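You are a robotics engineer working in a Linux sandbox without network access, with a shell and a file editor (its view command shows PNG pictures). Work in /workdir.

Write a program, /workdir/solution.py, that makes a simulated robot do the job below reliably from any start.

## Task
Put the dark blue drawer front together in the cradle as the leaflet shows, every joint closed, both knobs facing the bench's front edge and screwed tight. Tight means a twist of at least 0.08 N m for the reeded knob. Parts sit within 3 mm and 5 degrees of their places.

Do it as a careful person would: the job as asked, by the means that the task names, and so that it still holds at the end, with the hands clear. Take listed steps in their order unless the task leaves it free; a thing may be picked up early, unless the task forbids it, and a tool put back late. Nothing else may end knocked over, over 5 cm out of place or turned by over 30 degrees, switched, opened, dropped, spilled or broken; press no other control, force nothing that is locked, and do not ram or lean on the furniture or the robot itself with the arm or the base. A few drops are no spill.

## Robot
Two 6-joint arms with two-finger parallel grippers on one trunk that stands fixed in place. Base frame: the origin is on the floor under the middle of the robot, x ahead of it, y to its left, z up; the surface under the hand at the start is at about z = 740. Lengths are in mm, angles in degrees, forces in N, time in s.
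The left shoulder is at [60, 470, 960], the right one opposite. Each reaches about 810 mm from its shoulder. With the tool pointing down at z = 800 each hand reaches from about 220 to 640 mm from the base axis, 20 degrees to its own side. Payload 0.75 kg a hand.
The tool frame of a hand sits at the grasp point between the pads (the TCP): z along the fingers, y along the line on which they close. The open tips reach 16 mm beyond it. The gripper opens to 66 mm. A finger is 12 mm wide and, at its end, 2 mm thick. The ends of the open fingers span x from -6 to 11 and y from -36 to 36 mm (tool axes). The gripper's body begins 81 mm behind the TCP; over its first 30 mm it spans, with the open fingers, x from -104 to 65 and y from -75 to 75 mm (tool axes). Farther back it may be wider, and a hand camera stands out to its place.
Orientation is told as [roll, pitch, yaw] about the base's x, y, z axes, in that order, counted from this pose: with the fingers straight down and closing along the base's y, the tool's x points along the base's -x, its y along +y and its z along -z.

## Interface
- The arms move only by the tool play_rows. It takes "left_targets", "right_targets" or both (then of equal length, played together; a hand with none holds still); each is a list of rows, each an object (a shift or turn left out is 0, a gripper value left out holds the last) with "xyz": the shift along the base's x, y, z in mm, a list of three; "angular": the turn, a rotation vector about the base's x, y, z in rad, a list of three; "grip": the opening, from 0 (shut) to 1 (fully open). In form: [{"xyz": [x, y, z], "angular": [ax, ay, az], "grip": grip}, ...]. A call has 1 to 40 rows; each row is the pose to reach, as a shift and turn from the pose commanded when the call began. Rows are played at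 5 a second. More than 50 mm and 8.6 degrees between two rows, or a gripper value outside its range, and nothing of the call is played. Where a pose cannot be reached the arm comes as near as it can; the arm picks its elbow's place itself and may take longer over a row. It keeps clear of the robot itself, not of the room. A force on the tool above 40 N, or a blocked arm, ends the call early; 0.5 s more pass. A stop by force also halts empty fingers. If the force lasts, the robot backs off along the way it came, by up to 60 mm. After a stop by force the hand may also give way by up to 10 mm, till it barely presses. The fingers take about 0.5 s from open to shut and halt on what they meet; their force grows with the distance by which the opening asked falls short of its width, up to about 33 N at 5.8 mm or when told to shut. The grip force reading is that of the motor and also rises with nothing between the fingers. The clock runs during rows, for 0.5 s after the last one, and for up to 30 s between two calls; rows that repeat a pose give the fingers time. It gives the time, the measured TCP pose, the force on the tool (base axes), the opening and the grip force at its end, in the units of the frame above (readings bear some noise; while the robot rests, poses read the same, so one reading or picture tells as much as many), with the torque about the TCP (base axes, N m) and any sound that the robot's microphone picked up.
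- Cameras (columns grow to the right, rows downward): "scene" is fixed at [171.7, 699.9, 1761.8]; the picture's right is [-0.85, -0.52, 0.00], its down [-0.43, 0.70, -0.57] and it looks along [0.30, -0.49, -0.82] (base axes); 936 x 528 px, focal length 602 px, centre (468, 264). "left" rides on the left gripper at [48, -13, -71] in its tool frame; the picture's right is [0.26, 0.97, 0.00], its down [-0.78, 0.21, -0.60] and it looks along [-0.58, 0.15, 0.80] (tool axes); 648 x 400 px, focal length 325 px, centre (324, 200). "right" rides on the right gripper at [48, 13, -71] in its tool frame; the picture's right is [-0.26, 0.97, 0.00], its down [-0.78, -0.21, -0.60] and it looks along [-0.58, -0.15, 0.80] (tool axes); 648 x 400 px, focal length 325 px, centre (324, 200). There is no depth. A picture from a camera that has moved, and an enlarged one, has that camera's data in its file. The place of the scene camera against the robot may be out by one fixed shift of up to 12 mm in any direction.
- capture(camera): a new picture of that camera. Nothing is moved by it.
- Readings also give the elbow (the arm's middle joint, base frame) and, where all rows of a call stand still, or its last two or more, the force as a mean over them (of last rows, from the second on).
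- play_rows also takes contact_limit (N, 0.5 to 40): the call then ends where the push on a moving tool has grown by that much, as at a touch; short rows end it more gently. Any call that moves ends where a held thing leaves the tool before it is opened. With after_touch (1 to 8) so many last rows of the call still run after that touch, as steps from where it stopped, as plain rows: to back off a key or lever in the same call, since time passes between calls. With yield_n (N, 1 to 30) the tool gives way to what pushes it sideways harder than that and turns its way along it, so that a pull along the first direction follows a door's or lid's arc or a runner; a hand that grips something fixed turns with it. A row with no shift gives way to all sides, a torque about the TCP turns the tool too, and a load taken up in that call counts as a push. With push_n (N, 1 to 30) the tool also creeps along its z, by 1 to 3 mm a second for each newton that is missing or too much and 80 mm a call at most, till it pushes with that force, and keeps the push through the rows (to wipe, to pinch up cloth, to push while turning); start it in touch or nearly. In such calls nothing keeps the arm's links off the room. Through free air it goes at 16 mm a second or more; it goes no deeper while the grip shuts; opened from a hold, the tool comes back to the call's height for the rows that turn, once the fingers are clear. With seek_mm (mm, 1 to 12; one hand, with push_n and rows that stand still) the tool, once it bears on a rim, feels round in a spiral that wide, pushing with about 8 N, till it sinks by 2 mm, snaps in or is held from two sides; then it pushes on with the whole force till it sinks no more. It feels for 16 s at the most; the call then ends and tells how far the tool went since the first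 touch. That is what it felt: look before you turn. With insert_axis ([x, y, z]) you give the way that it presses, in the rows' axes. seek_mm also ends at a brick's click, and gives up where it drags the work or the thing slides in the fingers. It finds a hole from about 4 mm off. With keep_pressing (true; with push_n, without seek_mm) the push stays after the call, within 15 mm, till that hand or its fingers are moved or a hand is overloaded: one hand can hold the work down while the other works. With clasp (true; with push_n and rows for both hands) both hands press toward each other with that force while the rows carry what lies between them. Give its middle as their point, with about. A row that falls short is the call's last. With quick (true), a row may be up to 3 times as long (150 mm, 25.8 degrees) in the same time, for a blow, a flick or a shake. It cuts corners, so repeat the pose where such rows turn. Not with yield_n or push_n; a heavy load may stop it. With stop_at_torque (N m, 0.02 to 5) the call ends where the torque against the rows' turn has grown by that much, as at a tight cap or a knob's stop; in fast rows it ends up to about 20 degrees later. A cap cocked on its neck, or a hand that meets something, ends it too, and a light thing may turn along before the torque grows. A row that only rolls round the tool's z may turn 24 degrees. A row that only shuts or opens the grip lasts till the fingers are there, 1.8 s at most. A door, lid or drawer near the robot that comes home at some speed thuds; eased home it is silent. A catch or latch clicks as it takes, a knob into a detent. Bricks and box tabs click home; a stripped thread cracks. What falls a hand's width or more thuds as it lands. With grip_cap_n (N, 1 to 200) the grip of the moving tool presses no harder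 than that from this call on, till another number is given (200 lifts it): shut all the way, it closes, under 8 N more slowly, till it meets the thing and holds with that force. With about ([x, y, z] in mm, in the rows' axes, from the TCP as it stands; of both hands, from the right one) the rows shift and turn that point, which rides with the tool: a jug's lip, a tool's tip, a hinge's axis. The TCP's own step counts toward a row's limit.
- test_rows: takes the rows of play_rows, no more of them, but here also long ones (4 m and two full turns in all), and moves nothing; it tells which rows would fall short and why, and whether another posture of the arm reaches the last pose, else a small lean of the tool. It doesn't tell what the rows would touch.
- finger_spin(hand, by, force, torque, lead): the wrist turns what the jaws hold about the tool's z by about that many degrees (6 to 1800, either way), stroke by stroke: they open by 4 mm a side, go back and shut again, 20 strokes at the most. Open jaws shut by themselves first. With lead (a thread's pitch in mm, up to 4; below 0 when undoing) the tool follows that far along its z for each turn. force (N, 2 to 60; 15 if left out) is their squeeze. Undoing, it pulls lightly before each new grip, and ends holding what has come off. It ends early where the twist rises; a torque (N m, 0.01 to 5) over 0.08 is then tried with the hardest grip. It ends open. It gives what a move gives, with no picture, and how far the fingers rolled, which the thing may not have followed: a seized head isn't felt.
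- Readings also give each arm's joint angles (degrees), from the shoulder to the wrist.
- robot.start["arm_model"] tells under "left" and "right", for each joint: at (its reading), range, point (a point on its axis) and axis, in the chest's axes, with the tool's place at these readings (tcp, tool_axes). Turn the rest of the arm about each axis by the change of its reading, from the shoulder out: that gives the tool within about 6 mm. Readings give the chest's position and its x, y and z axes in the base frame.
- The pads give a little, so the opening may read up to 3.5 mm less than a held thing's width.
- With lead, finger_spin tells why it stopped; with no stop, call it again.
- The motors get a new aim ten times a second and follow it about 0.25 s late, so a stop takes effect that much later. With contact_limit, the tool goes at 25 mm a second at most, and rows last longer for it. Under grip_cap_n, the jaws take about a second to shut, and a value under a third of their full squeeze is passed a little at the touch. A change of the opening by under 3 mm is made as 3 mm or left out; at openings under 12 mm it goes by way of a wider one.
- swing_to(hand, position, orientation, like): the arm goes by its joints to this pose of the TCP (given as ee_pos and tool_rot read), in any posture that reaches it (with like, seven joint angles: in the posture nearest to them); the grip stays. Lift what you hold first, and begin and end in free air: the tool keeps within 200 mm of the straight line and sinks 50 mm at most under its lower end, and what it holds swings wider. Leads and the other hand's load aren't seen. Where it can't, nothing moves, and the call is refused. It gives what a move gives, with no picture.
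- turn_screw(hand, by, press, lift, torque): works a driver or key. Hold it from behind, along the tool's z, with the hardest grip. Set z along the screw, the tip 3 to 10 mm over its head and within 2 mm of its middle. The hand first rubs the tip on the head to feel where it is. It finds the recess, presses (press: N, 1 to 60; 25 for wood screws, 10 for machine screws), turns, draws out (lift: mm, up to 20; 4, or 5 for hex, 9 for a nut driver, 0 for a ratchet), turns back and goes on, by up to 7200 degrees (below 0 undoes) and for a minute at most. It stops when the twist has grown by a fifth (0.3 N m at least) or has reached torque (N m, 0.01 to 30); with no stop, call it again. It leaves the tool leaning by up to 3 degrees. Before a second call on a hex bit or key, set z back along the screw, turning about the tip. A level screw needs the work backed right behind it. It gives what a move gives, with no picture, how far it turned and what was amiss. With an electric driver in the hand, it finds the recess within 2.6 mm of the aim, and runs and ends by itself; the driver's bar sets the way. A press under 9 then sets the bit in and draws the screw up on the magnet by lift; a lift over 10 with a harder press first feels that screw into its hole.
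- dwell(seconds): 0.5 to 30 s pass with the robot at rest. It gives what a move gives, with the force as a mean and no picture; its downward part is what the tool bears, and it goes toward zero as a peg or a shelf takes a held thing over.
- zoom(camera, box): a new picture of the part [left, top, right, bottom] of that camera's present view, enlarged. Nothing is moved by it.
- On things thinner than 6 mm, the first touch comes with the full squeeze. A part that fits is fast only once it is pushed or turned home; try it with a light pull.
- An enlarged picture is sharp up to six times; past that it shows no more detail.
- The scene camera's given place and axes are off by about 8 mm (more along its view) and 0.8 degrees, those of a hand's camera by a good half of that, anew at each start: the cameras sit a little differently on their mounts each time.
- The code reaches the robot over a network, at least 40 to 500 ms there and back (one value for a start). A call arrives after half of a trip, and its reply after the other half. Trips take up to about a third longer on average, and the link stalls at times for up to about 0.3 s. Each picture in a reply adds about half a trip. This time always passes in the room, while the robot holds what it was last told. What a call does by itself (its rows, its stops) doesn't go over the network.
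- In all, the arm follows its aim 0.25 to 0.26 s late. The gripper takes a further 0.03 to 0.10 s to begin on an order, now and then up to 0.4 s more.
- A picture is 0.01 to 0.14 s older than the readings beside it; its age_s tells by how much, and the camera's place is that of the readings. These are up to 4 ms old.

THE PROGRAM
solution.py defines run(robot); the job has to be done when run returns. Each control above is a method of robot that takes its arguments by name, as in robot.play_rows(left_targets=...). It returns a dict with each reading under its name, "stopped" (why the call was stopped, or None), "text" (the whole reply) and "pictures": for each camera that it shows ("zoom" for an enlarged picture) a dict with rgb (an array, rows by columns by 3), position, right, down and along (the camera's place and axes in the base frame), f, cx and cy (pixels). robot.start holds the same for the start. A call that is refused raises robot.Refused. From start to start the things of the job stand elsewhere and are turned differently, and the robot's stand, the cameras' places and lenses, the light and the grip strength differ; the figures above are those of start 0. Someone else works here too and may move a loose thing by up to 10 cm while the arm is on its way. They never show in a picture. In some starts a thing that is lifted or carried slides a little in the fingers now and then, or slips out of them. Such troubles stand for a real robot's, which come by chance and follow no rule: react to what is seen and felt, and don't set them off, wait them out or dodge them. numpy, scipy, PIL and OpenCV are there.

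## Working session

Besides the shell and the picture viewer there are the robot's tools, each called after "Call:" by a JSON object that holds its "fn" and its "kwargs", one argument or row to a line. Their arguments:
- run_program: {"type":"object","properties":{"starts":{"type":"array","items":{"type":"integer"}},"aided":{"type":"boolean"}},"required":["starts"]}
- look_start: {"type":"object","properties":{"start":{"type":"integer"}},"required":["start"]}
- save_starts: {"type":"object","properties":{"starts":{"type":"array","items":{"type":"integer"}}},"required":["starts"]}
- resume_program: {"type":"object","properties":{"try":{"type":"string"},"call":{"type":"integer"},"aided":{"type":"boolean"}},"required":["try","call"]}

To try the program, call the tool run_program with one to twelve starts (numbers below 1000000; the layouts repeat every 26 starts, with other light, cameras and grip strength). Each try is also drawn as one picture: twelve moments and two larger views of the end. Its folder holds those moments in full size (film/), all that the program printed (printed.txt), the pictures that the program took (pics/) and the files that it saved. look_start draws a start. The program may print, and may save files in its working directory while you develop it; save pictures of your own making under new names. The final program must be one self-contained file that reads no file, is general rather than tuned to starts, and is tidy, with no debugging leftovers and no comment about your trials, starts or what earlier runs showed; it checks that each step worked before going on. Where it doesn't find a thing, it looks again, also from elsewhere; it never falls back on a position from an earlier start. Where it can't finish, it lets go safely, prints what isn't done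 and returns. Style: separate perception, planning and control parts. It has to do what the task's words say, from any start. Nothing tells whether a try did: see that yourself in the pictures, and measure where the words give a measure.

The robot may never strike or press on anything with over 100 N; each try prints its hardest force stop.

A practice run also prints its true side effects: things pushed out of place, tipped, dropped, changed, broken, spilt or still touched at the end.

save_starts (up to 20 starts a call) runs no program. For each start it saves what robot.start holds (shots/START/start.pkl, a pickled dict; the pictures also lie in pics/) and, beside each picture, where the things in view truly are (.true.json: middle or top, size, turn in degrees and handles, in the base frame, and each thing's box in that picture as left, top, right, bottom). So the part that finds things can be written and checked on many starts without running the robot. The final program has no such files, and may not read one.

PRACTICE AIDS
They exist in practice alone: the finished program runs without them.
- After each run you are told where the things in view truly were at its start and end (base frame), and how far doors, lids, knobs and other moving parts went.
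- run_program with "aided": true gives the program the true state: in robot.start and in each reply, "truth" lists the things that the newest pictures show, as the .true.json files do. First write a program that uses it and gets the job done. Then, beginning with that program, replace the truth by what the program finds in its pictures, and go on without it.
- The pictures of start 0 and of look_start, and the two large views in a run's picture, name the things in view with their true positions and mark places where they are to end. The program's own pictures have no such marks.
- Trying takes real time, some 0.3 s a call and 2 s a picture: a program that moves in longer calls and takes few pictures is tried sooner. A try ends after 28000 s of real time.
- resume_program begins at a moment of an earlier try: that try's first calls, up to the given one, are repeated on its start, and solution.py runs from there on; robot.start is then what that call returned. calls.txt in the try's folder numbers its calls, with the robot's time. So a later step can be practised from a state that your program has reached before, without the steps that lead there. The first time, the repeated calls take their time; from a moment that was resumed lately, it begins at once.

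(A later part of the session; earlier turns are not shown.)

```bash
cd /workdir && sed -n 1,330p dev/g_plan.py
```

```text
# ======================================================================================
# Planning: keeping clear of things
# ======================================================================================

USUAL_LOW = np.array([-160, -95, 30, -163, 18, -165]) * DEG
USUAL_HIGH = np.array([160, 62, 165, 163, 108, 165]) * DEG
STRETCH = np.array([6, 6, 3, 6, 6, 6]) * DEG
AT_WORK, IN_TRANSIT = np.array([7.0, 0.4, -1.0, 0.0]), np.array([25.0, 18.0, 15.0, 55.0])
RANDOM = np.random.default_rng(0)


def strain(q):
    """A cost that grows from 0 to 1 for each joint that nears an end of its usual range."""
    return (np.clip(1 - np.minimum(q - USUAL_LOW, USUAL_HIGH - q) / (22 * DEG), 0, 1) ** 2).sum()


def block_distances(points, blocks):
    """The distance of each point from the nearest of some blocks (axes, centres and half sizes)."""
    axes, centres, halves = blocks
    beyond = np.abs((points - centres[:, None]) @ axes) - halves[:, None]
    outside = np.maximum(beyond, 0)
    return (np.sqrt(np.einsum("bpk,bpk->bp", outside, outside)) + np.minimum(beyond.max(2), 0)).min(0)


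def stacked(placed):
    """The blocks of some (pose, blocks) pairs as three arrays."""
    rows = [(T[:3, :3], apply(T, centre), half) for T, blocks in placed for centre, half in blocks]
    return [np.array(column) for column in zip(*rows)]


class Arm:
    """An arm at true joint angles q, with its opening and the kind of thing that it holds at `hold`."""

    LINKS = np.array([(1 - t, t, 0) for t in (0.4, 0.6, 0.8, 1)] + [(0, 1 - t, t) for t in (0.17, 0.33, 0.5, 0.67, 0.83)])
    LINK_RADIUS = 48.0

    def __init__(self, hand, q, shift, opening, kind=None, hold=None):
        self.hand, self.q, self.shift, self.opening, self.kind, self.hold = hand, q, shift, opening, kind, hold
        self.posture = Posture(hand, q)
        self.tool = shifted(self.posture.tool, shift)

    def at(self, q):
        return Arm(self.hand, q, self.shift, self.opening, self.kind, self.hold)

    def reaching(self, tool, slack=0.0):
        """The arm with its tool at this pose, or None if that is out of its usual range."""
        q = joint_angles(self.hand, shifted(tool, -self.shift))
        if q is None or (q < USUAL_LOW - slack).any() or (q > USUAL_HIGH + slack).any():
            return None
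        return self.at(q)

    def holding(self, opening, kind=None, hold=None):
        return Arm(self.hand, self.q, self.shift, opening, kind, hold)

    def balls(self):
        """Centres and radii that cover the links, the hand, the fingers and the load, and where these start."""
        joints = np.array([self.posture.shoulder, self.posture.elbow, self.posture.wrist]) + self.shift
        spheres = HAND_SPHERES[self.hand]
        local = [spheres[:, :3]] + [probes + side * self.opening / 2 * EY for side, probes in FINGER_PROBES.items()]
        centres = np.vstack([self.LINKS @ joints, apply(self.tool, np.vstack(local))])
        starts = [0, len(self.LINKS) + len(spheres), len(centres)]
        centres = np.vstack([centres, apply(self.tool @ self.hold, self.kind.probes) if self.kind else [1e4 * EZ]])
        radii = np.zeros(len(centres))
        radii[:starts[1]] = np.r_[np.full(len(self.LINKS), self.LINK_RADIUS), spheres[:, 3]]
        return centres, radii, starts

    def from_itself(self):
        """How far the hand's outer parts and the load are from the arm's own links."""
        centres, radii, starts = self.balls
        links, outer = len(self.LINKS), np.r_[starts[1] - 4:starts[1], starts[2]:len(centres)]
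        return (cdist(centres[outer], centres[:links - 1]).min(1) - radii[outer]).min() - self.LINK_RADIUS

    def from_arm(self, arm):
        """The distance of each of this arm's balls from another arm and its load."""
        centres, radii, starts = arm.balls
        distances = (cdist(self.balls[0], centres[:starts[2]]) - np.maximum(radii[:starts[2]], 4)).min(1)
        distances[:self.balls[2][1]] -= 6
        if arm.kind:
            distances = np.minimum(distances, block_distances(self.balls[0], stacked([(arm.tool @ arm.hold, arm.kind.blocks)])))
        return distances


class Workspace:
    """What the arms must keep clear of: the bench, the things, each other and whatever stands behind the things."""

    YS = np.arange(-1000.0, 1001, 20)
    FIXED = [PLATFORM, (np.array([BENCH_FRONT + 500, 0, BENCH_Z - 50]), np.array([500, 1500, 50]))]
    LEVERS = np.array([750, 750, 550, 330, 350, 200])

    def __init__(self, things, arms, back, middle):
        """things maps each thing that isn't held to its pose; back is the x of the free space's end for each y."""
        self.things, self.arms, self.back, self.middle = things, arms, back, middle
        self.blocks = stacked([(np.eye(4), self.FIXED)] + [(T, thing.kind.blocks) for thing, T in things.items()])

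    def with_thing(self, thing, T=None):
        """The same with a thing put elsewhere, or taken away."""
        things = {t: P for t, P in {**self.things, thing: T}.items() if P is not None}
        return Workspace(things, self.arms, self.back, self.middle)

    def with_arms(self, *arms):
        return Workspace(self.things, arms, self.back, self.middle)

    def clearance(self, arm):
        """The free distance round an arm's body, its fingers and its load, and how far over the bench the load is."""
        centres, radii, starts = arm.balls
        x, y, z = centres.T
        free = np.minimum(block_distances(centres, self.blocks), 760 - np.abs(y - self.middle))
        free = np.minimum(free, np.maximum(0.9 * (np.interp(y, self.YS, self.back) - x) + 0.45 * (z - BENCH_Z), z - 1030))
        for near in self.arms:
            if near.hand != arm.hand:
                free = np.minimum(free, arm.from_arm(near))
        clear = np.minimum.reduceat(free - radii, starts)
        clear[0] = min(clear[0], arm.from_itself() + 10)
        return np.r_[clear, x[starts[2]:].mean() - BENCH_FRONT if arm.kind else np.inf]

    def along(self, arm, tools, need, slack=0.0):
        """The arm at each of some tool poses and its least clearance; None if one is out of reach or too tight."""
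        arms = []
        for tool in tools:
            arms.append(arm.reaching(tool, slack))
            if arms[-1] is None or np.abs(arms[-1].q - arms[0].q).max() > 2:
                return None
        least = np.full(4, np.inf)
        for step in arms:
            least = np.minimum(least, self.clearance(step))
            if (least < need).any():
                return None
        return arms, least

    def stroke(self, arm):
        """The angles of the last joint between which the hand can roll freely, in the clockwise order."""
        ends, need = [], min(18, self.clearance(arm)[0] - 1)
        for step in np.array([-1, 1]) * SIDE[arm.hand] * 6 * DEG:
            q = arm.q
            while abs(q[5] + step) < 168 * DEG and self.clearance(arm.at(q + step * np.eye(6)[5]))[0] > need:
                q = q + step * np.eye(6)[5]
            ends.append(q[5])
        return ends

    def _share_free(self, arm, start, end, need):
        """The share of a straight move of the joints that is free."""
        length, done, safe = np.abs(end - start) @ self.LEVERS + 1e-6, 0.0, 0.0
        while True:
            spare = (self.clearance(arm.at(start + done * (end - start))) - need).min()
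            if spare < 0:
                return safe
            if done == 1:
                return 1.0
            safe, done = done, min(1.0, done + max(1.5 * spare, 20) / length)

    def route(self, arm, goal):
        """Joint angles that lead the arm to the goal by free straight moves, or None."""
        need = np.minimum(IN_TRANSIT, np.minimum(self.clearance(arm), self.clearance(arm.at(goal))) - 2)
        if self._share_free(arm, arm.q, goal, need) == 1:
            return [goal]
        trees = [[[arm.q]], [[goal]]]
        for count in range(600):
            width = min(0.15 + count / 150, 1) * np.array([0.6, 0.6, 0.6, 1.2, 0.7, 1.5])
            target = arm.q + RANDOM.random() * (goal - arm.q) + width * (RANDOM.normal(size=6) - (0, 0.6, 0.3, 0, 0, 0))
            target, paths = np.clip(target, USUAL_LOW, USUAL_HIGH), {}
            for k in (count % 2, 1 - count % 2):
                path = min(trees[k], key=lambda nodes: np.abs(nodes[-1] - target) @ self.LEVERS)
                share = self._share_free(arm, path[-1], target, need)
                if share < 1:
                    share *= 0.8
                target = path[-1] + share * (target - path[-1])
                paths[k] = path + [target]
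                if share > 0.05:
                    trees[k].append(paths[k])
            if share == 1:
                return self._shortened(arm, paths[0] + paths[1][-2::-1], need)[1:]
        return None

    def _shortened(self, arm, path, need):
        for _ in range(4):
            k = 1
            while k < len(path) - 1:
                before, after = path[k - 1], path[k + 1]
                eased = (path[k] + (before + after) / 2) / 2
                if self._share_free(arm, before, after, need) == 1:
                    del path[k]
                    continue
                if self._share_free(arm, before, eased, need) == self._share_free(arm, eased, after, need) == 1:
                    path[k] = eased
                k += 1
        return path


# ======================================================================================
# Planning: grasps
# ======================================================================================


class Grasp:
    """A way to hold a part: the tool's pose in the part's axes, the way in, the part's width there and a cost."""

    squared = None

    def __init__(self, tool, into, width, cost, planned=True):
        self.tool, self.hold, self.into, self.width, self.cost = tool, inverse(tool), into, width, cost
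        self.opening, self.planned = min(width + 18, FULL_OPENING), planned

    @property
    def swivels(self):
        """Whether this is a hold on a panel's stud, round which the panel turns easily."""
        return self.width < 6

    def measured(self, hold):
        """The same grasp with the part where it truly sits in the hand."""
        return Grasp(inverse(hold), self.into, self.width, self.cost, False)

    def turned(self, turn):
        """The grasp that a turn of the part's axes makes of this one."""
        return Grasp(turn @ self.tool, turn[:3, :3] @ self.into, self.width, self.cost, self.planned)

    def askew(self, angle):
        """This grasp with the pads at an angle to the part; as they shut, it becomes the grasp `squared`."""
        spot = self.tool @ pose(None, (3.5, 0, 8))
        grasp = self.turned(spot @ pose(rot_x(angle)) @ inverse(spot))
        grasp.squared, grasp.cost = self, self.cost + 1 + 4 * abs(angle)
        return grasp

    def approach(self, T):
        """The tool's poses on a part at T, and on the way out from there; a level way out soon bends up."""
        way = -T[:3, :3] @ unit(self.into + self.tool[:3, 2])
        level = abs(way[2]) < 0.15 and self.width < 45
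        return [shifted(T @ self.tool, by) for by in (0, 20 * way, 22 * way + 45 * EZ if level else 48 * way)]


def pinches(centre, into, closing, room, width, leans, cost=0.0, off_axis=3.5):
    """Grasps on a spot, with fingertips that go `room` beyond it, leaning about the line on which they close."""
    grasps = []
    for flip, lean in itertools.product((-1, 1), {sign * lean * DEG for lean in leans for sign in (-1, 1)}):
        R = rotation(lean * closing) @ axes_from(into, flip * closing)
        beyond = min((room - 5 * abs(np.sin(lean))) / np.cos(lean), 14)
        grasps.append(Grasp(pose(R, centre - R @ (off_axis, 0, 16 - beyond)), into, width, cost + 0.8 * lean ** 2))
    return grasps


def rail_grasps():
    grasps = []
    for s, y in itertools.product((-1, 1), (0, -28, 28)):
        grasps += pinches(np.array([0, y, s * 9]), -s * EZ, EX, 13, 20, (0, 15, 30, 45), abs(y) / 50)
        grasps += pinches(y * EY, -s * EX, EZ, 7.5, 45, (0, 20, 35), abs(y) / 50)
    return grasps


def upright_grasps():
    grasps = []
    for s in (-1, 1):
        for z in (0, -18, 18):
            grasps += pinches(z * EZ, -s * EX, EY, 7.5, 45, (0, 15, 27, 40), abs(z) / 100)
        grasps += pinches(s * 30 * EZ, -s * EZ, EX, 12, 20, (0, 20, 40, 55, 70))
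    return grasps


def panel_grasps():
    grasps = []
    for turn in np.arange(0, 180, 22.5) * DEG:
        grasps += pinches(-11.4 * EX, EX, rot_x(turn) @ EY, 6.4, 5, (0, 15, 28, 40, 47))
    for s in (-1, 1):
        grasps += pinches(s * 43 * EZ, -s * EZ, EX, 12, 8, (0, 20, 35, 50))
    return grasps


def knob_grasps():
    """Grasps on the rim of the cap: from its top, from the side of the foot, and across a knob that has toppled."""
    grasps = pinches(-22 * EX, -EZ, EY, 9, KNOB_WIDTH, (0, 15, 30), 1, 0)
    for closing in (rot_x(turn * DEG) @ EY for turn in range(0, 180, 30)):
        grasps += pinches(-22 * EX, EX, closing, 9, KNOB_WIDTH, (0, 20, 35, 43), 0, 0)
        grasps += pinches(-21 * EX, -EX, closing, 6, KNOB_WIDTH, (0, 20, 35), 0.5, 0)
    return grasps


GRASPS = {"rail": rail_grasps(), "upright": upright_grasps(), "panel": panel_grasps(), "knob": knob_grasps()}
KNOB_GRIP = 28.5
STEADYING_GRASPS = [grasp for y in range(-160, 161, 40)
                    for grasp in pinches(np.array([0, y, -9]), EZ, EX, 13, 20, (0, 20, 35, 45, 55))]
SCREWING_GRASPS = [Grasp(pose(axes_from(EX, rot_x(turn * DEG) @ EY), -KNOB_GRIP * EX), EX, KNOB_WIDTH, 0)
                   for turn in range(0, 360, 30)]


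# ======================================================================================
# Planning: how a part gets to its place
# ======================================================================================


class Slot:
    """A place of the finished front: a pose on another slot's part, reached by going along `way`.

    On its way the part goes into something at each of its entries: a distance from home, with the direction
    in which the fit is close there. The parts in the slots `guides` lead it, a push takes it as far as `stop`,
    and a knob is then started on its thread by way of `rolls`.
    """

    def __init__(self, title, kind, base, offset, entries, guides=(), way=-EZ, stop=0.0):
        self.title, self.kind, self.base, self.offset, self.way = title, kind, base, offset, way
        self.entries, self.depth, self.guides, self.stop = entries, max(entries, default=0), guides, stop
        self.thing, self.fast, self.rolls = None, False, [roll * DEG for roll in (30, 60, 90) if kind is KNOB]
        self.family = "upright" if kind in (STILE, MUNTIN) else kind.name

    def nominal(self, cradle):
        """The part's pose in the finished front, for a cradle at this pose."""
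        return self.base.nominal(cradle) @ self.offset if self.base else cradle

    def leading_points(self):
        """The points of the part that enter first."""
        ahead = self.kind.probes @ (self.way @ self.offset[:3, :3])
        return self.kind.probes[ahead > ahead.max() - 1]

    def raised(self, lift):
        """The part's pose on its base when it is still so far from home."""
        return shifted(self.offset, -lift * self.way)

    def staging(self):
        """The part's pose on its base at the end of its way through free air."""
        return shifted(self.raised(self.depth + 12), (25 + 25 * self.way[0]) * EZ)

    def socket(self, poses):
        """The pose that the base would have if the guides, whose poses are given by thing, stood on it exactly."""
        if not self.guides:
            return poses(self.base.thing)
        points = np.array([(0, y, z) for z in (-60, 60) for y in (-12, 12)])
        return best_fit(np.vstack([apply(slot.offset, points) for slot in self.guides]),
                        np.vstack([apply(poses(slot.thing), points) for slot in self.guides]),
                        np.tile([0.1, 0.1, 1, 1], len(self.guides)))
```

```bash
cd /workdir && sed -n 330,620p dev/g_plan.py
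```

```text
    def nudges(self, entry):
        """The shifts with which to try an entry, one after the other."""
        close = self.entries[entry]
        return [a * close + b * cross(self.way, close)
                for a, b in ((0, 0), (0, 0), (0, 0), (1.6, 0), (-1.6, 0), (0, 1.6), (0, -1.6), (3, 0), (-3, 0))]


def assembly():
    """The leaflet's steps, each a list of slots; the first slot is the cradle itself."""
    height, mortise = (RAIL_HEIGHT + UPRIGHT_HEIGHT) / 2, {TENON: EX, TENON - GROOVE: EY}
    cradle = Slot("cradle", CRADLE, None, None, {})
    rail = Slot("bottom rail", RAIL, cradle, pose(None, (PLATE + RAIL_HEIGHT / 2) * EZ), {22: EX})
    stiles = [Slot(hand + " stile", STILE, rail, pose(rot_z(np.pi * (s < 0)), (0, -s * STILE_Y, height)), mortise)
              for hand, s in SIDE.items()]
    muntin = Slot("muntin", MUNTIN, rail, pose(None, height * EZ), mortise)
    panels = [Slot(hand + " panel", PANEL, rail, pose(None, (0, -s * PANEL_Y, height)), {129: EY, 109: EX}, [stile, muntin])
              for (hand, s), stile in zip(SIDE.items(), stiles)]
    top = Slot("top rail", RAIL, rail, shifted(HALF_TURN_X, 2 * height * EZ), mortise, stiles + [muntin])
    knobs = [Slot(hand + " knob", KNOB, panel, pose(None, -4 * EX), {STUD: EZ}, way=EX, stop=THREAD - 1)
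             for hand, panel in zip(SIDE, panels)]
    return [[cradle], [rail], stiles, [muntin], panels, [top], knobs]


class Option:
    """A way to do something with one hand, and what it costs."""

    def __init__(self, cost, arm, grasp, **details):
        self.cost, self.arm, self.grasp = cost, arm, grasp
        self.__dict__.update(details)


def cheapest(options):
    return min((option for option in options if option), key=lambda option: option.cost, default=None)


def effort(arms, clear):
    """The cost of some postures and of their least clearance."""
    return max(strain(arm.q) for arm in arms) + 1.5 * np.exp(-(clear[0] - AT_WORK[0]) / 12)


class Planner:
    """Chooses hands, grasps and meeting places for one part that is to go into one slot."""

    def __init__(self, space, thing, slot=None, avoid=()):
        self.space, self.arms = space.with_arms(*avoid).with_thing(thing), {arm.hand: arm for arm in space.arms}
        self.thing, self.slot, self.grasps, self.start = thing, slot, GRASPS[thing.family], space.things.get(thing)

    def reach(self, hand, grasp, T, slack=0.0):
        """Going in to the part at T with open fingers, or out again. Fingers that have held it are clear of it."""
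        arm, tools = self.arms[hand].holding(grasp.opening), grasp.approach(T)
        if not arm.reaching(tools[0], slack):
            return None
        going = (self.space.with_thing(self.thing, T) if grasp.planned else self.space).along(arm, tools, AT_WORK, slack)
        return going and Option(grasp.cost + effort(*going), going[0][-1], grasp, at=going[0][0])

    def pick(self, hand, grasp, T, slack=0.0):
        """Taking the part from where it rests at T."""
        option = self.reach(hand, grasp, T, slack)
        lifting = option and self.space.along(option.at.holding(grasp.width, self.thing.kind, grasp.hold),
                                              [shifted(T @ grasp.tool, 45 * EZ)], AT_WORK, slack)
        if not lifting:
            return None
        option.cost += max(strain(lifting[0][0].q) - strain(option.at.q), 0)
        return option

    def put(self, hand, grasp, slack=0.0):
        """The best way to bring the part home in this grasp; `turn` is the symmetry that it uses."""
        slot, options = self.slot, []
        if slot.kind is KNOB and grasp.tool[0, 2] < np.cos(28 * DEG):
            return None
        arm, base = self.arms[hand].holding(grasp.width, slot.kind, grasp.hold), self.space.things[slot.base.thing]
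        poses = [slot.offset, slot.staging(), slot.raised(slot.depth / 2), slot.raised(slot.depth + 12)]
        poses += [slot.offset @ pose(rot_x(roll)) for roll in slot.rolls]
        for turn in slot.kind.symmetries:
            going = self.space.along(arm, [base @ T @ turn @ grasp.tool for T in poses], AT_WORK - (0, 0, np.inf, 0), slack)
            leaving = going and self.reach(hand, grasp, base @ poses[-1 if slot.kind is KNOB else 0] @ turn, slack)
            if leaving:
                options.append(Option(max(effort(*going), leaving.cost - grasp.cost), going[0][1], grasp, turn=turn))
        return cheapest(options)

    def puts(self):
        options = [self.put(hand, grasp) for hand in SIDE for grasp in self.grasps] if self.slot else []
        return {(option.arm.hand, option.grasp): option for option in options if option}

    def picks(self, stretching=True):
        """The ways to take the part from where it is, cheapest first; stretched or askew if there are no others."""
        options = [self.pick(hand, grasp, self.start) for hand in SIDE for grasp in self.grasps]
        if stretching and not any(options):
            options = [self.pick(hand, grasp.askew(angle * DEG), self.start, STRETCH)
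                       for hand in SIDE for grasp in self.grasps for angle in (0, -7, 7, -14, 14)]
        return sorted(filter(None, options), key=lambda option: option.cost)

    def direct(self, picks):
        """The best of some picks after which the same hand can put the part home."""
        return cheapest(Option(pick.cost + self.puts[key].cost, pick.arm, pick.grasp) for pick in picks
                        if (key := (pick.arm.hand, pick.grasp.squared or pick.grasp)) in self.puts)

    def best_pick(self):
        """The pick that leads home best: directly, through the other hand, or else by way of the bench."""
        picks = self.picks()
        options = [self.direct(picks)]
        if not options[0] or options[0].cost > 2:
            for hand in SIDE:
                for pick in [pick for pick in picks if pick.arm.hand == hand][:8]:
                    meeting = self.handover(hand, pick.grasp.squared or pick.grasp, 150)
                    if meeting:
                        options.append(Option(1.5 + pick.cost + meeting.cost, pick.arm, pick.grasp))
        return cheapest(options) or cheapest(Option(pick.cost + 6, pick.arm, pick.grasp) for pick in picks)

    def handover(self, hand, grasp, tries=700):
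        """Where the part, held in this grasp, can pass to the other hand in a grasp that leads home.

        A knob that only this hand can put home passes all the same, to be laid down the right way up.
        """
        takers = [put for (taker, _), put in self.puts.items() if taker != hand]
        if not takers and self.thing.kind is KNOB:
            takers = self.puts.values()
        takers = sorted((put for put in takers if not put.grasp.swivels and self._compatible(hand, grasp, put.grasp)),
                        key=lambda put: put.cost + put.grasp.cost)[:10]
        giver, taker, meetings = self.arms[hand].holding(grasp.width, self.thing.kind, grasp.hold), self.arms[other(hand)], []
        for _ in range(tries * bool(takers)):
            R = axes_from(RANDOM.normal((0.3, 0.7 * SIDE[hand], -0.5), 0.4), RANDOM.normal(size=3))
            T = pose(R @ grasp.hold[:3, :3], RANDOM.uniform((335, -110, 860), (470, 110, 1060)))
            first = giver.reaching(T @ grasp.tool)
            for put in takers if first else ():
                second = taker.reaching(T @ put.grasp.tool)
                if second:
                    cost = put.cost + put.grasp.cost + strain(first.q) + strain(second.q) + (T[2, 3] - 860) / 400
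                    meetings.append(Option(cost, first, put.grasp, pose=T))
        for meeting in sorted(meetings, key=lambda option: option.cost)[:60]:
            T, taking = meeting.pose, meeting.grasp
            if (self.space.clearance(meeting.arm) < IN_TRANSIT + 5).any():
                continue
            coming = self.space.with_arms(meeting.arm).along(taker.holding(taking.opening), taking.approach(T), AT_WORK + (3, 4, 0, 0))
            holder = coming and coming[0][0].holding(taking.width)
            if coming and self.space.with_arms(holder).along(giver.holding(grasp.opening), grasp.approach(T), AT_WORK):
                return meeting
        return None

    def _compatible(self, hand, grasp, taking):
        """Whether two hands can be on the part in these grasps at once."""
        def points(hand, grasp):
            tips = [probes + side * grasp.opening / 2 * EY for side, probes in FINGER_PROBES.items()]
            balls = np.vstack([HAND_SPHERES[hand] + (0, 0, 0, 7)] + [np.c_[tip, np.full(len(tip), 7)] for tip in tips])
            return apply(grasp.tool, balls[:, :3]), balls[:, 3]

        (a, ra), (b, rb) = points(hand, grasp), points(other(hand), taking)
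        return (cdist(a, b) - ra[:, None] - rb).min() > 3

    def regrasp(self):
        """A hold on the part, which stands in its slot, in which it can be brought home."""
        options = []
        for (hand, _), put in self.puts.items():
            option = self.reach(hand, put.grasp.turned(put.turn), self.start, 4 * DEG)
            options.append(option and Option(option.cost + put.cost, option.arm, option.grasp))
        return cheapest(options)

    def resting_place(self, hand, grasp, is_bare):
        """Where to lay the part down so that it is out of the way and easy to take; with less care if need be."""
        kind, options = self.thing.kind, []
        others = [column[len(Workspace.FIXED):] for column in self.space.blocks]
        for count in range(24000):
            careless = count > 14000
            if careless and options or sum(option.cost < 1.6 + len(options) / 40 for option in options) >= 4:
                break
            attitude = kind.rests[count % len(kind.rests)]
            place = RANDOM.uniform((BENCH_FRONT + 25, -560, 0), (640, 560, 8 * careless))
            T = pose(rot_z(RANDOM.uniform(-np.pi, np.pi)) @ attitude,
                     place + (0, self.space.middle, BENCH_Z - (kind.shape.points @ attitude[2]).min()))
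            points = apply(T, kind.probes)
            if not is_bare(points) or block_distances(points, others).min() < (8 if careless else 22):
                continue
            down = self.pick(hand, grasp, T, 8 * DEG * careless)
            if down:
                options.append(Option(down.cost + self.onward_cost(T) + abs(place[1]) / 800, down.arm, grasp, pose=T))
        return cheapest(options)

    def onward_cost(self, T):
        """What it costs to go on with the part from where it rests at T: home if that can be, or else a step nearer."""
        picks = filter(None, (self.pick(*key, T) for key in self.puts or itertools.product(SIDE, self.grasps)))
        onward = (self.direct if self.slot else cheapest)(picks)
        if onward:
            return onward.cost
        ways = {tuple(grasp.into) for _, grasp in self.puts}
        return 5 if any(self.pick(hand, grasp, T) for hand in SIDE for grasp in self.grasps if tuple(grasp.into) in ways) else 7


def rail_hold(space, rail, hand, y, avoid=()):
    """How a hand can take hold of the top rail of the front, near a given y."""
    planner = Planner(space, rail, None, avoid)
    options = [option for grasp in STEADYING_GRASPS if (option := planner.reach(hand, grasp, planner.start))]
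    for option in options:
        option.cost += abs(option.at.tool[1, 3] - y) / 150
    return cheapest(options)


def screwing(space, slot, rail, cradle):
    """How to screw a slot's knob tight: an option for the hand that turns it, and one for the other on the top rail."""
    panel = slot.base.nominal(cradle)
    planner, turners = Planner(space.with_thing(slot.base.thing, panel), slot.thing), []
    for hand, grasp in itertools.product(SIDE, SCREWING_GRASPS):
        option = planner.reach(hand, grasp, panel @ slot.raised(THREAD / 2), 8 * DEG)
        if option:
            start, end = planner.space.stroke(option.at)
            option.cost += 3 - abs(end - start) + 0.3 * abs(option.at.q[5] - (start + end) / 2)
            option.sweep = [option.at.at(np.r_[option.at.q[:5], roll]) for roll in np.linspace(start, end, 7)]
            turners.append(option)
    plans = []
    for turner in filter(None, (cheapest(option for option in turners if option.arm.hand == hand) for hand in SIDE)):
        holder = rail_hold(space, rail, other(turner.arm.hand), turner.at.tool[1, 3] + 30, turner.sweep + [turner.arm])
        plans.append((turner.cost + (holder.cost if holder else 6), turner, holder))
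    return min(plans, key=lambda plan: plan[0])[1:] if plans else (None, None)


def built(space, slots, cradle):
    """The workspace as it will be when some more slots are filled."""
    for slot in slots:
        if not slot.thing:
            space = space.with_thing(Thing(slot.title, slot.family, slot.kind), slot.nominal(cradle))
    return space


def shut_in(space, thing, slots, cradle):
    """Whether a loose part lies where some slots are, or would be hard to take once they are filled."""
    T = space.things[thing]
    places = stacked([(shifted(slot.nominal(cradle), lift * EZ), slot.kind.blocks) for slot in slots for lift in (0, 30)])
    if block_distances(apply(T, thing.kind.probes), places).min() < 8:
        return True
    later = cheapest(Planner(built(space, slots, cradle), thing).picks(stretching=False))
    if later and later.cost < 1.5:
        return False
    now = cheapest(Planner(space, thing).picks())
    return bool(now) and (not later or later.cost > now.cost + 0.5)


def obstacles(space, thing):
    """The loose parts without which a part could be taken."""
    T = space.things[thing]
    return [part for part, there in space.things.items() if part is not thing and not part.placed
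            and gap(there, T)[0] < 320 and Planner(space.with_thing(part), thing).picks()]


def viewpoint(space, arm, mount, points, hidden, facing=None, across=None, nearest=130, suits=None):
    """A posture from which the arm's camera sees some points.

    hidden(arm, eye) tells the share of them that is hidden. The camera stands within 50 degrees of the
    direction `facing`, and rather at a right angle to the direction `across`; `suits` can rule directions out.
    """
    centre, options = points.mean(0), []
    aim = rot_x(-12 * DEG)
    for _ in range(2500):
        direction, distance = unit(RANDOM.normal(size=3)), nearest * RANDOM.uniform(1, 1.8) ** 2
        direction[2] = abs(direction[2])
        if facing is not None:
            direction = unit(facing + 0.75 * direction)
        camera = pose(axes_from(-direction, RANDOM.normal(size=3)) @ aim, centre + distance * direction)
        there = (not suits or suits(direction)) and arm.reaching(camera @ inverse(mount))
        if there:
            cost = distance / 200 + strain(there.q) + np.abs(there.q - arm.q) @ Workspace.LEVERS / 2500
            cost += direction[2] ** 2 + (0 if across is None else 1.5 * (direction @ across) ** 2)
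            options.append(Option(cost, there, None, eye=camera[:3, 3]))
    best = None
    for option in sorted(options, key=lambda option: option.cost):
        if best and option.cost > best.cost:
            break
        if (space.clearance(option.arm) > IN_TRANSIT + 3).all():
            option.cost += 4 * hidden(option.arm, option.eye)
            best = cheapest([best, option])
    return best and best.arm


def free_depth(things, leaflet):
    """For each y of Workspace.YS: up to which x the bench is free, judged by the leaflet and by what lies before it."""
    def aside(points, margin):
        return np.maximum(np.abs(Workspace.YS[:, None] - points[:, 1]) - margin, 0)

    points = np.vstack([apply(T, thing.kind.probes) for thing, T in things.items()])
    used = np.maximum((points[:, 0] + 15 - 0.5 * aside(points, 60)).max(1), np.median(points[:, 0]) + 60)
    if len(leaflet) < 200:
        return used
    return np.clip((leaflet[:, 0] - 15 + 0.8 * aside(leaflet, 40)).min(1), used, 800)
```

```bash
cd /workdir && cat dev/h_drive.py dev/i_hands.py
```

```text
# ======================================================================================
# Control: driving the soft arms
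# ======================================================================================


class Drive:
    """Turns wanted joint readings into commands. It learns the arm's sag and friction as it goes.

    Rows count from a commanded pose that the robot doesn't tell, so that is estimated too.
    """

    STIFFNESS = np.array([43, 265, 227, 10.4, 37, 10.4])
    SMALLEST_MOVE = np.array([0.03, 0.03, 0.04, 0.1, 0.08, 0.12]) * DEG

    def __init__(self, hand, q):
        self.hand, self.q, self.load = hand, q, (0.0, np.zeros(3))
        self.sag = np.array([0.23, 0.07, 0.75, 0.4]) * DEG
        self.friction = np.array([0.19, 1.0, 0.45, 0.18, 0.27, 0.21]) * DEG
        self.cov = np.diag(np.r_[np.zeros(6), np.array([0.05, 0.04, 0.4, 0.4]) * DEG, 0.15 * self.friction] ** 2)
        self.forget_aim(q)

    def forget_aim(self, q):
        """Takes the command to be the one that would leave the arm at q."""
        self.q, self.way = q, np.zeros(6)
        self.aim = self.command(q, self.way)
        self.cov[:6, :] = self.cov[:, :6] = 0
        self.cov[:6, :6] = np.diag(np.r_[np.full(3, 2 * DEG), np.full(3, 12)] ** 2)
        self.learn(q)

    def droop(self, q):
        posture = Posture(self.hand, q)
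        own = posture.weight_torques()
        return np.r_[0, self.sag, 0] * own + (posture.weight_torques(*self.load) - own) / self.STIFFNESS

    def command(self, q, way):
        return Posture(self.hand, q - self.droop(q) + self.friction * way).tool

    def commands(self, path):
        """The poses to command for a path of joint readings, pushing each joint the way it has to go."""
        poses, rest, way = [], self.q, np.zeros(6)
        for q in path:
            moves = np.abs(q - rest) > self.SMALLEST_MOVE
            way, rest = np.where(moves, np.sign(q - rest), way), np.where(moves, q, rest)
            poses.append(self.command(q, way))
        self.way = way
        return poses

    def lead(self, q, force, point):
        """How far beyond q the joints must be sent to press with a force (N) at a point."""
        return Posture(self.hand, q).twists().T @ np.r_[cross(point, force), force] / 1000 / self.STIFFNESS

    def learn(self, q):
        """Takes in where the joints came to rest in free air."""
        aimed = joint_angles(self.hand, self.aim)
        travel, self.q = np.abs(q - self.q).max(), q
        if aimed is None:
            return
        self.cov[:6, :6] += np.diag(np.r_[np.full(3, 0.1 * DEG), np.full(3, 0.3)] ** 2) * (1 + 6 * min(travel, 0.5))
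        posture = Posture(self.hand, aimed)
        errors = twists(posture.tool)
        errors[3:, 3:] = np.eye(3)
        rates = np.c_[np.linalg.lstsq(posture.twists(), errors, rcond=1e-6)[0],
                      np.diag(posture.weight_torques())[:, 1:5], -np.diag(self.way)]
        noise = np.where(self.way != 0, 0.06 * DEG, 0.7 * self.friction)
        gain = self.cov @ rates.T @ np.linalg.inv(rates @ self.cov @ rates.T + np.diag(noise ** 2))
        step = gain @ (q - aimed - self.droop(q) + self.friction * self.way)
        self.cov = self.cov - gain @ rates @ self.cov
        self.aim = pose(self.aim[:3, :3] @ rotation(step[:3]), self.aim[:3, 3] + step[3:6])
        self.sag, self.friction = self.sag + step[6:10], np.maximum(self.friction + step[10:], 0.05 * DEG)


class Arms:
    """The robot's two arms: plays paths of joint readings and keeps the latest readings."""

    ROW_SHIFT, ROW_TURN, ROW_ROLL, ROWS = 49.0, 8.4 * DEG, 23 * DEG, 40

    def __init__(self, robot):
        self.robot = robot
        self.take(robot.start)
        self.drives = {hand: Drive(hand, self.q[hand]) for hand in SIDE}

    def take(self, reply):
        self.reply = reply
        self.q = {hand: joint_angles(hand, tool_reading(reply, hand)) for hand in SIDE}
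        for hand, q in self.q.items():
            if q is None:
                self.q[hand] = np.delete(reply[hand + "_joint angles"], 2) * DEG
        self.opening = {hand: reply[hand + "_grip_width"] for hand in SIDE}
        return reply

    def follow(self, paths, openings=None, free=True, **options):
        """Plays a path for each hand named; returns why it was stopped, or None."""
        stopped = self.play({hand: self.drives[hand].commands(path) for hand, path in paths.items()},
                            openings, **options)
        if free and not stopped:
            for hand in paths:
                self.drives[hand].learn(self.q[hand])
        return stopped

    def play(self, commands, openings=None, **options):
        """Commands a list of poses for each hand named, in rows that are short enough."""
        count = max(map(len, commands.values()))
        steps = [{hand: self.drives[hand].aim for hand in commands}]
        for k in range(count):
            last, step = steps[-1], {hand: poses[min(k, len(poses) - 1)] for hand, poses in commands.items()}
            size = max(np.max(np.divide(gap(last[hand], step[hand]), (self.ROW_SHIFT, self.ROW_TURN)))
                       for hand in step)
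            pieces = int(size) + 1
            steps += [{hand: blend(last[hand], step[hand], n / pieces) for hand in step}
                      for n in range(1, pieces + 1)]
        for first in range(1, len(steps), self.ROWS):
            chunk = steps[first:first + self.ROWS]
            rows = {hand + "_targets": [self._row(hand, step[hand], (openings or {}).get(hand)) for step in chunk]
                    for hand in commands}
            stopped = self.take(self.robot.play_rows(**rows, **options))["stopped"]
            for hand in commands:
                self.drives[hand].aim = chunk[-1][hand]
                if stopped:
                    self.drives[hand].forget_aim(self.q[hand])
            if stopped:
                return stopped
        return None

    def twist(self, hand, moves, squeeze):
        """Makes some moves, each an opening and then an angle of the last joint; returns the torque at the end."""
        drive, rows, rolled = self.drives[hand], [], 0.0
        start = joint_angles(hand, drive.aim)[5]
        for opening, angle in moves:
            goal = SIDE[hand] * (angle - start)
            rows += [{"angular": (roll * drive.aim[:3, 2]).tolist(), "grip": opening / FULL_OPENING}
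                     for roll in np.linspace(rolled, goal, int(abs(goal - rolled) / self.ROW_ROLL) + 2)]
            rolled = goal
        reply = self.take(self.robot.play_rows(**{hand + "_targets": rows}, grip_cap_n=squeeze))
        drive.aim, drive.q = drive.aim @ pose(rot_z(rolled)), self.q[hand]
        if reply["stopped"]:
            drive.forget_aim(self.q[hand])
        return -np.dot(reply[hand + "_wrist_torque"], tool_reading(reply, hand)[:3, 2])

    def _row(self, hand, target, opening):
        aim = self.drives[hand].aim
        row = {"xyz": (target[:3, 3] - aim[:3, 3]).tolist(),
               "angular": rotation_vector(target[:3, :3] @ aim[:3, :3].T).tolist()}
        if opening is not None:
            row["grip"] = float(np.clip(opening / FULL_OPENING, 0, 1))
        return row


# ======================================================================================
# Control: moving and looking
# ======================================================================================


class Setback(Exception):
    """Something didn't go as planned."""


class Lost(Setback):
    """A part isn't where it was taken to be."""

    def __init__(self, thing):
        super().__init__(f"the {thing.family} isn't where it should be")
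        self.thing = thing


def joint_path(start, waypoints, stride):
    """Joint angles for rows that pass some waypoints, with about `stride` mm between them."""
    path = []
    for end in waypoints:
        count = int(np.linalg.norm((end - start) * Workspace.LEVERS) / stride) + 1
        path += [start + (end - start) * k / count for k in range(1, count + 1)] + [end]
        start = end
    return path


class Hands:
    """Moves the arms through the scene and keeps the scene up to date."""

    def __init__(self, robot):
        self.robot, self.arms, self.scene = robot, Arms(robot), Scene(robot.start)
        self.lenses = {camera: Picture(raw) for camera, raw in robot.start["pictures"].items()}
        self.back = self.bare = self.steadying = None
        self.middle = np.mean([tool_reading(robot.start, hand)[1, 3] for hand in SIDE])
        self.sync()

    def sync(self):
        self.scene.read(self.arms.q, self.arms.opening)
        for hand, drive in self.arms.drives.items():
            drive.load = self.scene.load(hand)

    def arm(self, hand):
        """The arm as it truly stands."""
        scene, thing = self.scene, self.scene.held(hand)
        tool, values = scene.tools[hand], scene.belief.values
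        cargo = (thing.kind, values[thing.name]) if thing else ()
        return Arm(hand, tool.q + tool.slack(values, tool.torques), values[hand][10:], scene.opening[hand], *cargo)

    def space(self):
        things = {thing: self.scene.pose(thing) for thing in self.scene.things if not thing.holder}
        for thing in self.scene.loose():
            sunk = BENCH_Z - apply(things[thing], thing.kind.shape.points)[:, 2].min()
            things[thing] = shifted(things[thing], max(sunk, 0) * EZ)
        back = np.full(len(Workspace.YS), 520.0) if self.back is None else self.back
        return Workspace(things, [self.arm(hand) for hand in SIDE], back, self.middle)

    def grips(self, hand):
        """Whether the fingers' opening bears out that the hand holds something."""
        thing = self.scene.held(hand)
        return bool(thing) and self.scene.opening[hand] > max(thing.grasp.width - 5, 1.2)

    # Moves

    def follow(self, paths, opening=None, **options):
        """Plays paths of joint readings; a stop is a setback."""
        stopped = self.arms.follow(paths, dict.fromkeys(paths, opening), **options)
        self.sync()
        for hand in paths:
            if self.scene.held(hand) and not self.grips(hand):
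                raise Lost(self.scene.held(hand))
        if stopped:
            raise Setback(f"the arm was stopped: {stopped}")

    def travel(self, goal, opening=None):
        """Takes an arm through free air to a posture, with the other one out of its way."""
        if not goal:
            raise Setback("a pose is out of reach")
        hand = goal.hand
        busy = self.scene.held(other(hand)) or self.steadying == other(hand)
        for margin in [AT_WORK + 3] if busy else [IN_TRANSIT, AT_WORK]:
            arm, space = self.arm(hand), self.space()
            arm = arm.holding(max(arm.opening, opening or 0), arm.kind, arm.hold)
            spare = np.minimum(space.with_arms().clearance(arm.at(goal.q)), margin)
            route = (space.clearance(arm.at(goal.q)) >= spare).all() and space.route(arm, goal.q)
            if route:
                slack = arm.q - self.arms.q[hand]
                return self.follow({hand: [q - slack for q in joint_path(arm.q, route, 38 if arm.kind else 50)]}, opening)
            if margin is IN_TRANSIT:
                self.park(other(hand))
        raise Setback(f"there is no way for the {hand} arm")

    def park(self, hand):
        arm = self.arm(hand)
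        goal = arm.reaching(pose(TOOL_DOWN, (300, shoulder(hand)[1], 1030)))
        if np.abs(goal.q - arm.q).max() < 3 * DEG:
            return
        route = self.space().route(arm, goal.q)
        if not route:
            raise Setback(f"the {hand} arm can't get clear")
        self.follow({hand: [q - arm.q + self.arms.q[hand] for q in joint_path(arm.q, route, 50)]})

    def line(self, hand, tools, stride):
        """Joint readings along straight lines through some tool poses."""
        path, start = [], self.scene.tool(hand)
        for end in tools:
            distance, angle = gap(start, end)
            count = int(max(distance, 200 * angle) / stride) + 1
            path += [self.scene.readings_for(hand, blend(start, end, k / count)) for k in range(1, count + 1)]
            start = end
        if any(q is None for q in path):
            raise Setback(f"the {hand} arm can't reach")
        return path

    def glide(self, hand, *tools, stride=12, **options):
        self.follow({hand: self.line(hand, tools, stride)}, **options)

    def settle(self, hand, tool, points, tolerance, way=np.zeros(3), tries=5):
        """Brings the tool to a pose, till some points (in tool axes) are within the tolerance; along `way`, thrice that."""
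        for attempt in range(tries):
            misses = apply(self.scene.tool(hand), points) - apply(tool, points)
            miss = np.linalg.norm(misses - np.outer(misses @ way, way) * 2 / 3, axis=1).max()
            if miss < tolerance * (1 + 0.2 * attempt):
                return
            self.glide(hand, tool)

    def press(self, hand, tool, force, stride=6):
        """Goes toward a pose in touch with something, and presses there with a force."""
        path = self.line(hand, [tool], stride)
        lead = self.arms.drives[hand].lead(path[-1], force, tool[:3, 3])
        self.follow({hand: path + [path[-1] + lead]}, free=False)

    def ease(self, hand):
        """Takes the push off the arm where it stands."""
        self.arms.drives[hand].q = self.arms.q[hand]
        self.follow({hand: [self.arms.q[hand]]}, free=False)

    def grip(self, hand, opening):
        """Opens or shuts the fingers. A stop by force halts them, so they are then told once more."""
        for _ in range(2):
            if not self.arms.play({hand: [self.arms.drives[hand].aim] * 2}, {hand: opening}, grip_cap_n=HARDEST_GRIP):
                break
        self.sync()

    # Looks

    def view(self, camera, focus=None, lasting=False):
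        """A new view; it is enlarged to the points in focus if they are small in it."""
        if focus is not None:
            lens = self.lenses[camera]
            pixels, depth = lens.pixels(self.scene.belief.pose(self.scene.camera(camera)), focus)
            size = lens.size * max((np.ptp(pixels, axis=0) + 90 * lens.f / abs(depth.mean())) / lens.size).clip(0.2, 1)
            corner = np.clip((pixels.min(0) + pixels.max(0) - size) / 2, 0, lens.size - size)
            if size[0] < 0.75 * lens.size[0]:
                raw = self.robot.zoom(camera=camera, box=np.r_[corner, corner + size].astype(int).tolist())
                return self.scene.view(camera, raw["pictures"]["zoom"], True, lasting)
        return self.scene.view(camera, self.robot.capture(camera=camera)["pictures"][camera], False, lasting)

    def expect(self, views, thing):
        """Takes in some views, which must show a thing about where it is taken to be."""
        if self.scene.track(views, [thing]):
            raise Lost(thing)

    def hidden_share(self, arm, eye, points):
        """The share of some points that a camera on this arm, in another posture, wouldn't see."""
        scene = self.scene
        tools = {**scene.tools, arm.hand: ToolFrame(arm.hand, arm.hand + " play",
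                                                    arm.q - self.arm(arm.hand).q + self.arms.q[arm.hand], 0)}
        placed = [(scene.belief.pose(frame), shape) for frame, shape in scene.bodies() + scene.robot_bodies(tools)]
        depth = first_hits(eye, points - eye, placed)[0]
        camera = arm.tool @ scene.belief.values[arm.hand + " camera"]
        lens = self.lenses[arm.hand]
        pixels, ahead = lens.pixels(camera, points)
        return np.mean((depth < 1 - 6 / np.linalg.norm(points - eye, axis=1)) | ~lens.shows(pixels, 10) | (ahead < 0))

    def viewpoint(self, hand, points, avoid=(), **wishes):
        space = self.space()
        return viewpoint(space.with_arms(*space.arms, *avoid), self.arm(hand), self.scene.belief.values[hand + " camera"],
                         points, lambda arm, eye: self.hidden_share(arm, eye, points), **wishes)

    def lookout(self, hand, x, y, turn):
        """The arm over a spot of its half of the bench, or as near to that as it comes from its own side."""
        axes = rot_z(turn * SIDE[hand]) @ rot_y(12 * DEG) @ TOOL_DOWN
        tools = (pose(axes, (x, self.middle - SIDE[hand] * (y + more), 1030)) for more in range(0, 150, 25))
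        return next(filter(None, map(self.arm(hand).reaching, tools)), None)

    def survey(self):
        """Looks over the whole bench with all three cameras, till everything is found."""
        scene, views = self.scene, []
        for attempt, stops in enumerate((((330, 470), (330, 300), (330, 150)), ((280, 220), (400, 400)),
                                         ((420, 170), (280, 520)))):
            for x, y in stops:
                goals = {hand: goal for hand in SIDE if (goal := self.lookout(hand, x, y, 0.3 * attempt))}
                if scene.things:
                    for goal in goals.values():
                        self.travel(goal, None if scene.held(goal.hand) else FULL_OPENING)
                else:
                    self.follow({hand: joint_path(self.arms.q[hand], [goal.q], 50) for hand, goal in goals.items()})
                views += [self.view(camera, lasting=True) for camera in ["scene"] * (y != 300) + list(SIDE)]
            tied = scene.survey(views)
            if not scene.missing():
                break
        for view, thing in itertools.product(tied, scene.loose("rail") + scene.loose("upright")):
            if not thing.identified:
                scene.read_grooves(view, thing)
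        bench = scene.bench_map(tied)
        self.bare = bench.bare(apply(scene.pose(t), t.kind.probes) for t in scene.loose() if t.kind is not PANEL)
        scene.forget_views()
        if scene.missing():
            raise Setback("not found: " + ", ".join(scene.missing()))
        if self.back is None:
            self.middle = scene.pose(scene.cradle)[1, 3]
            self.back = free_depth(self.space().things, bench.leaflet(self.middle))

    def is_bare(self, points):
        """Whether the bench under some points was seen to be empty."""
        cells = BenchMap.cells(points)
        return bool((cells >= 0).all() and (cells < self.bare.shape).all() and self.bare[cells[:, 0], cells[:, 1]].all()
                    and points[:, 0].min() > BENCH_FRONT + 5)

    def identify(self):
        """Looks at the narrow faces of rails and uprights till it is known which is which and where the grooves are."""
        scene, tried = self.scene, []
        while unseen := scene.identify():
            def order(face):
                return tried.count(face), (scene.pose(face[0])[:3, :3] @ scene.narrow_face(*face)[0]) @ (1, 0, -2)

            thing, side = face = min(unseen, key=order)
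            if tried.count(face) > 1:
                raise Setback(f"the groove of the {thing.family} can't be made out")
            tried.append(face)
            T, (normal, points) = scene.pose(thing), scene.narrow_face(thing, side)
            normal, points = T[:3, :3] @ normal, apply(T, points[::16, 3:12:2].reshape(-1, 3))
            hands = sorted((hand for hand in SIDE if not scene.held(hand)), key=lambda hand: SIDE[hand] * T[1, 3])
            goals = (self.viewpoint(hand, points, facing=unit(normal + 0.5 * EZ),
                                    suits=lambda way: abs(way @ T[:3, 0]) < 1.45 * way @ normal) for hand in hands)
            goal = next(filter(None, goals), None)
            if goal:
                self.travel(goal, FULL_OPENING)
                view = self.view(goal.hand)
                self.expect([view], thing)
                for part in scene.loose("rail") + scene.loose("upright"):
                    if not part.identified:
                        scene.read_grooves(view, part)
```

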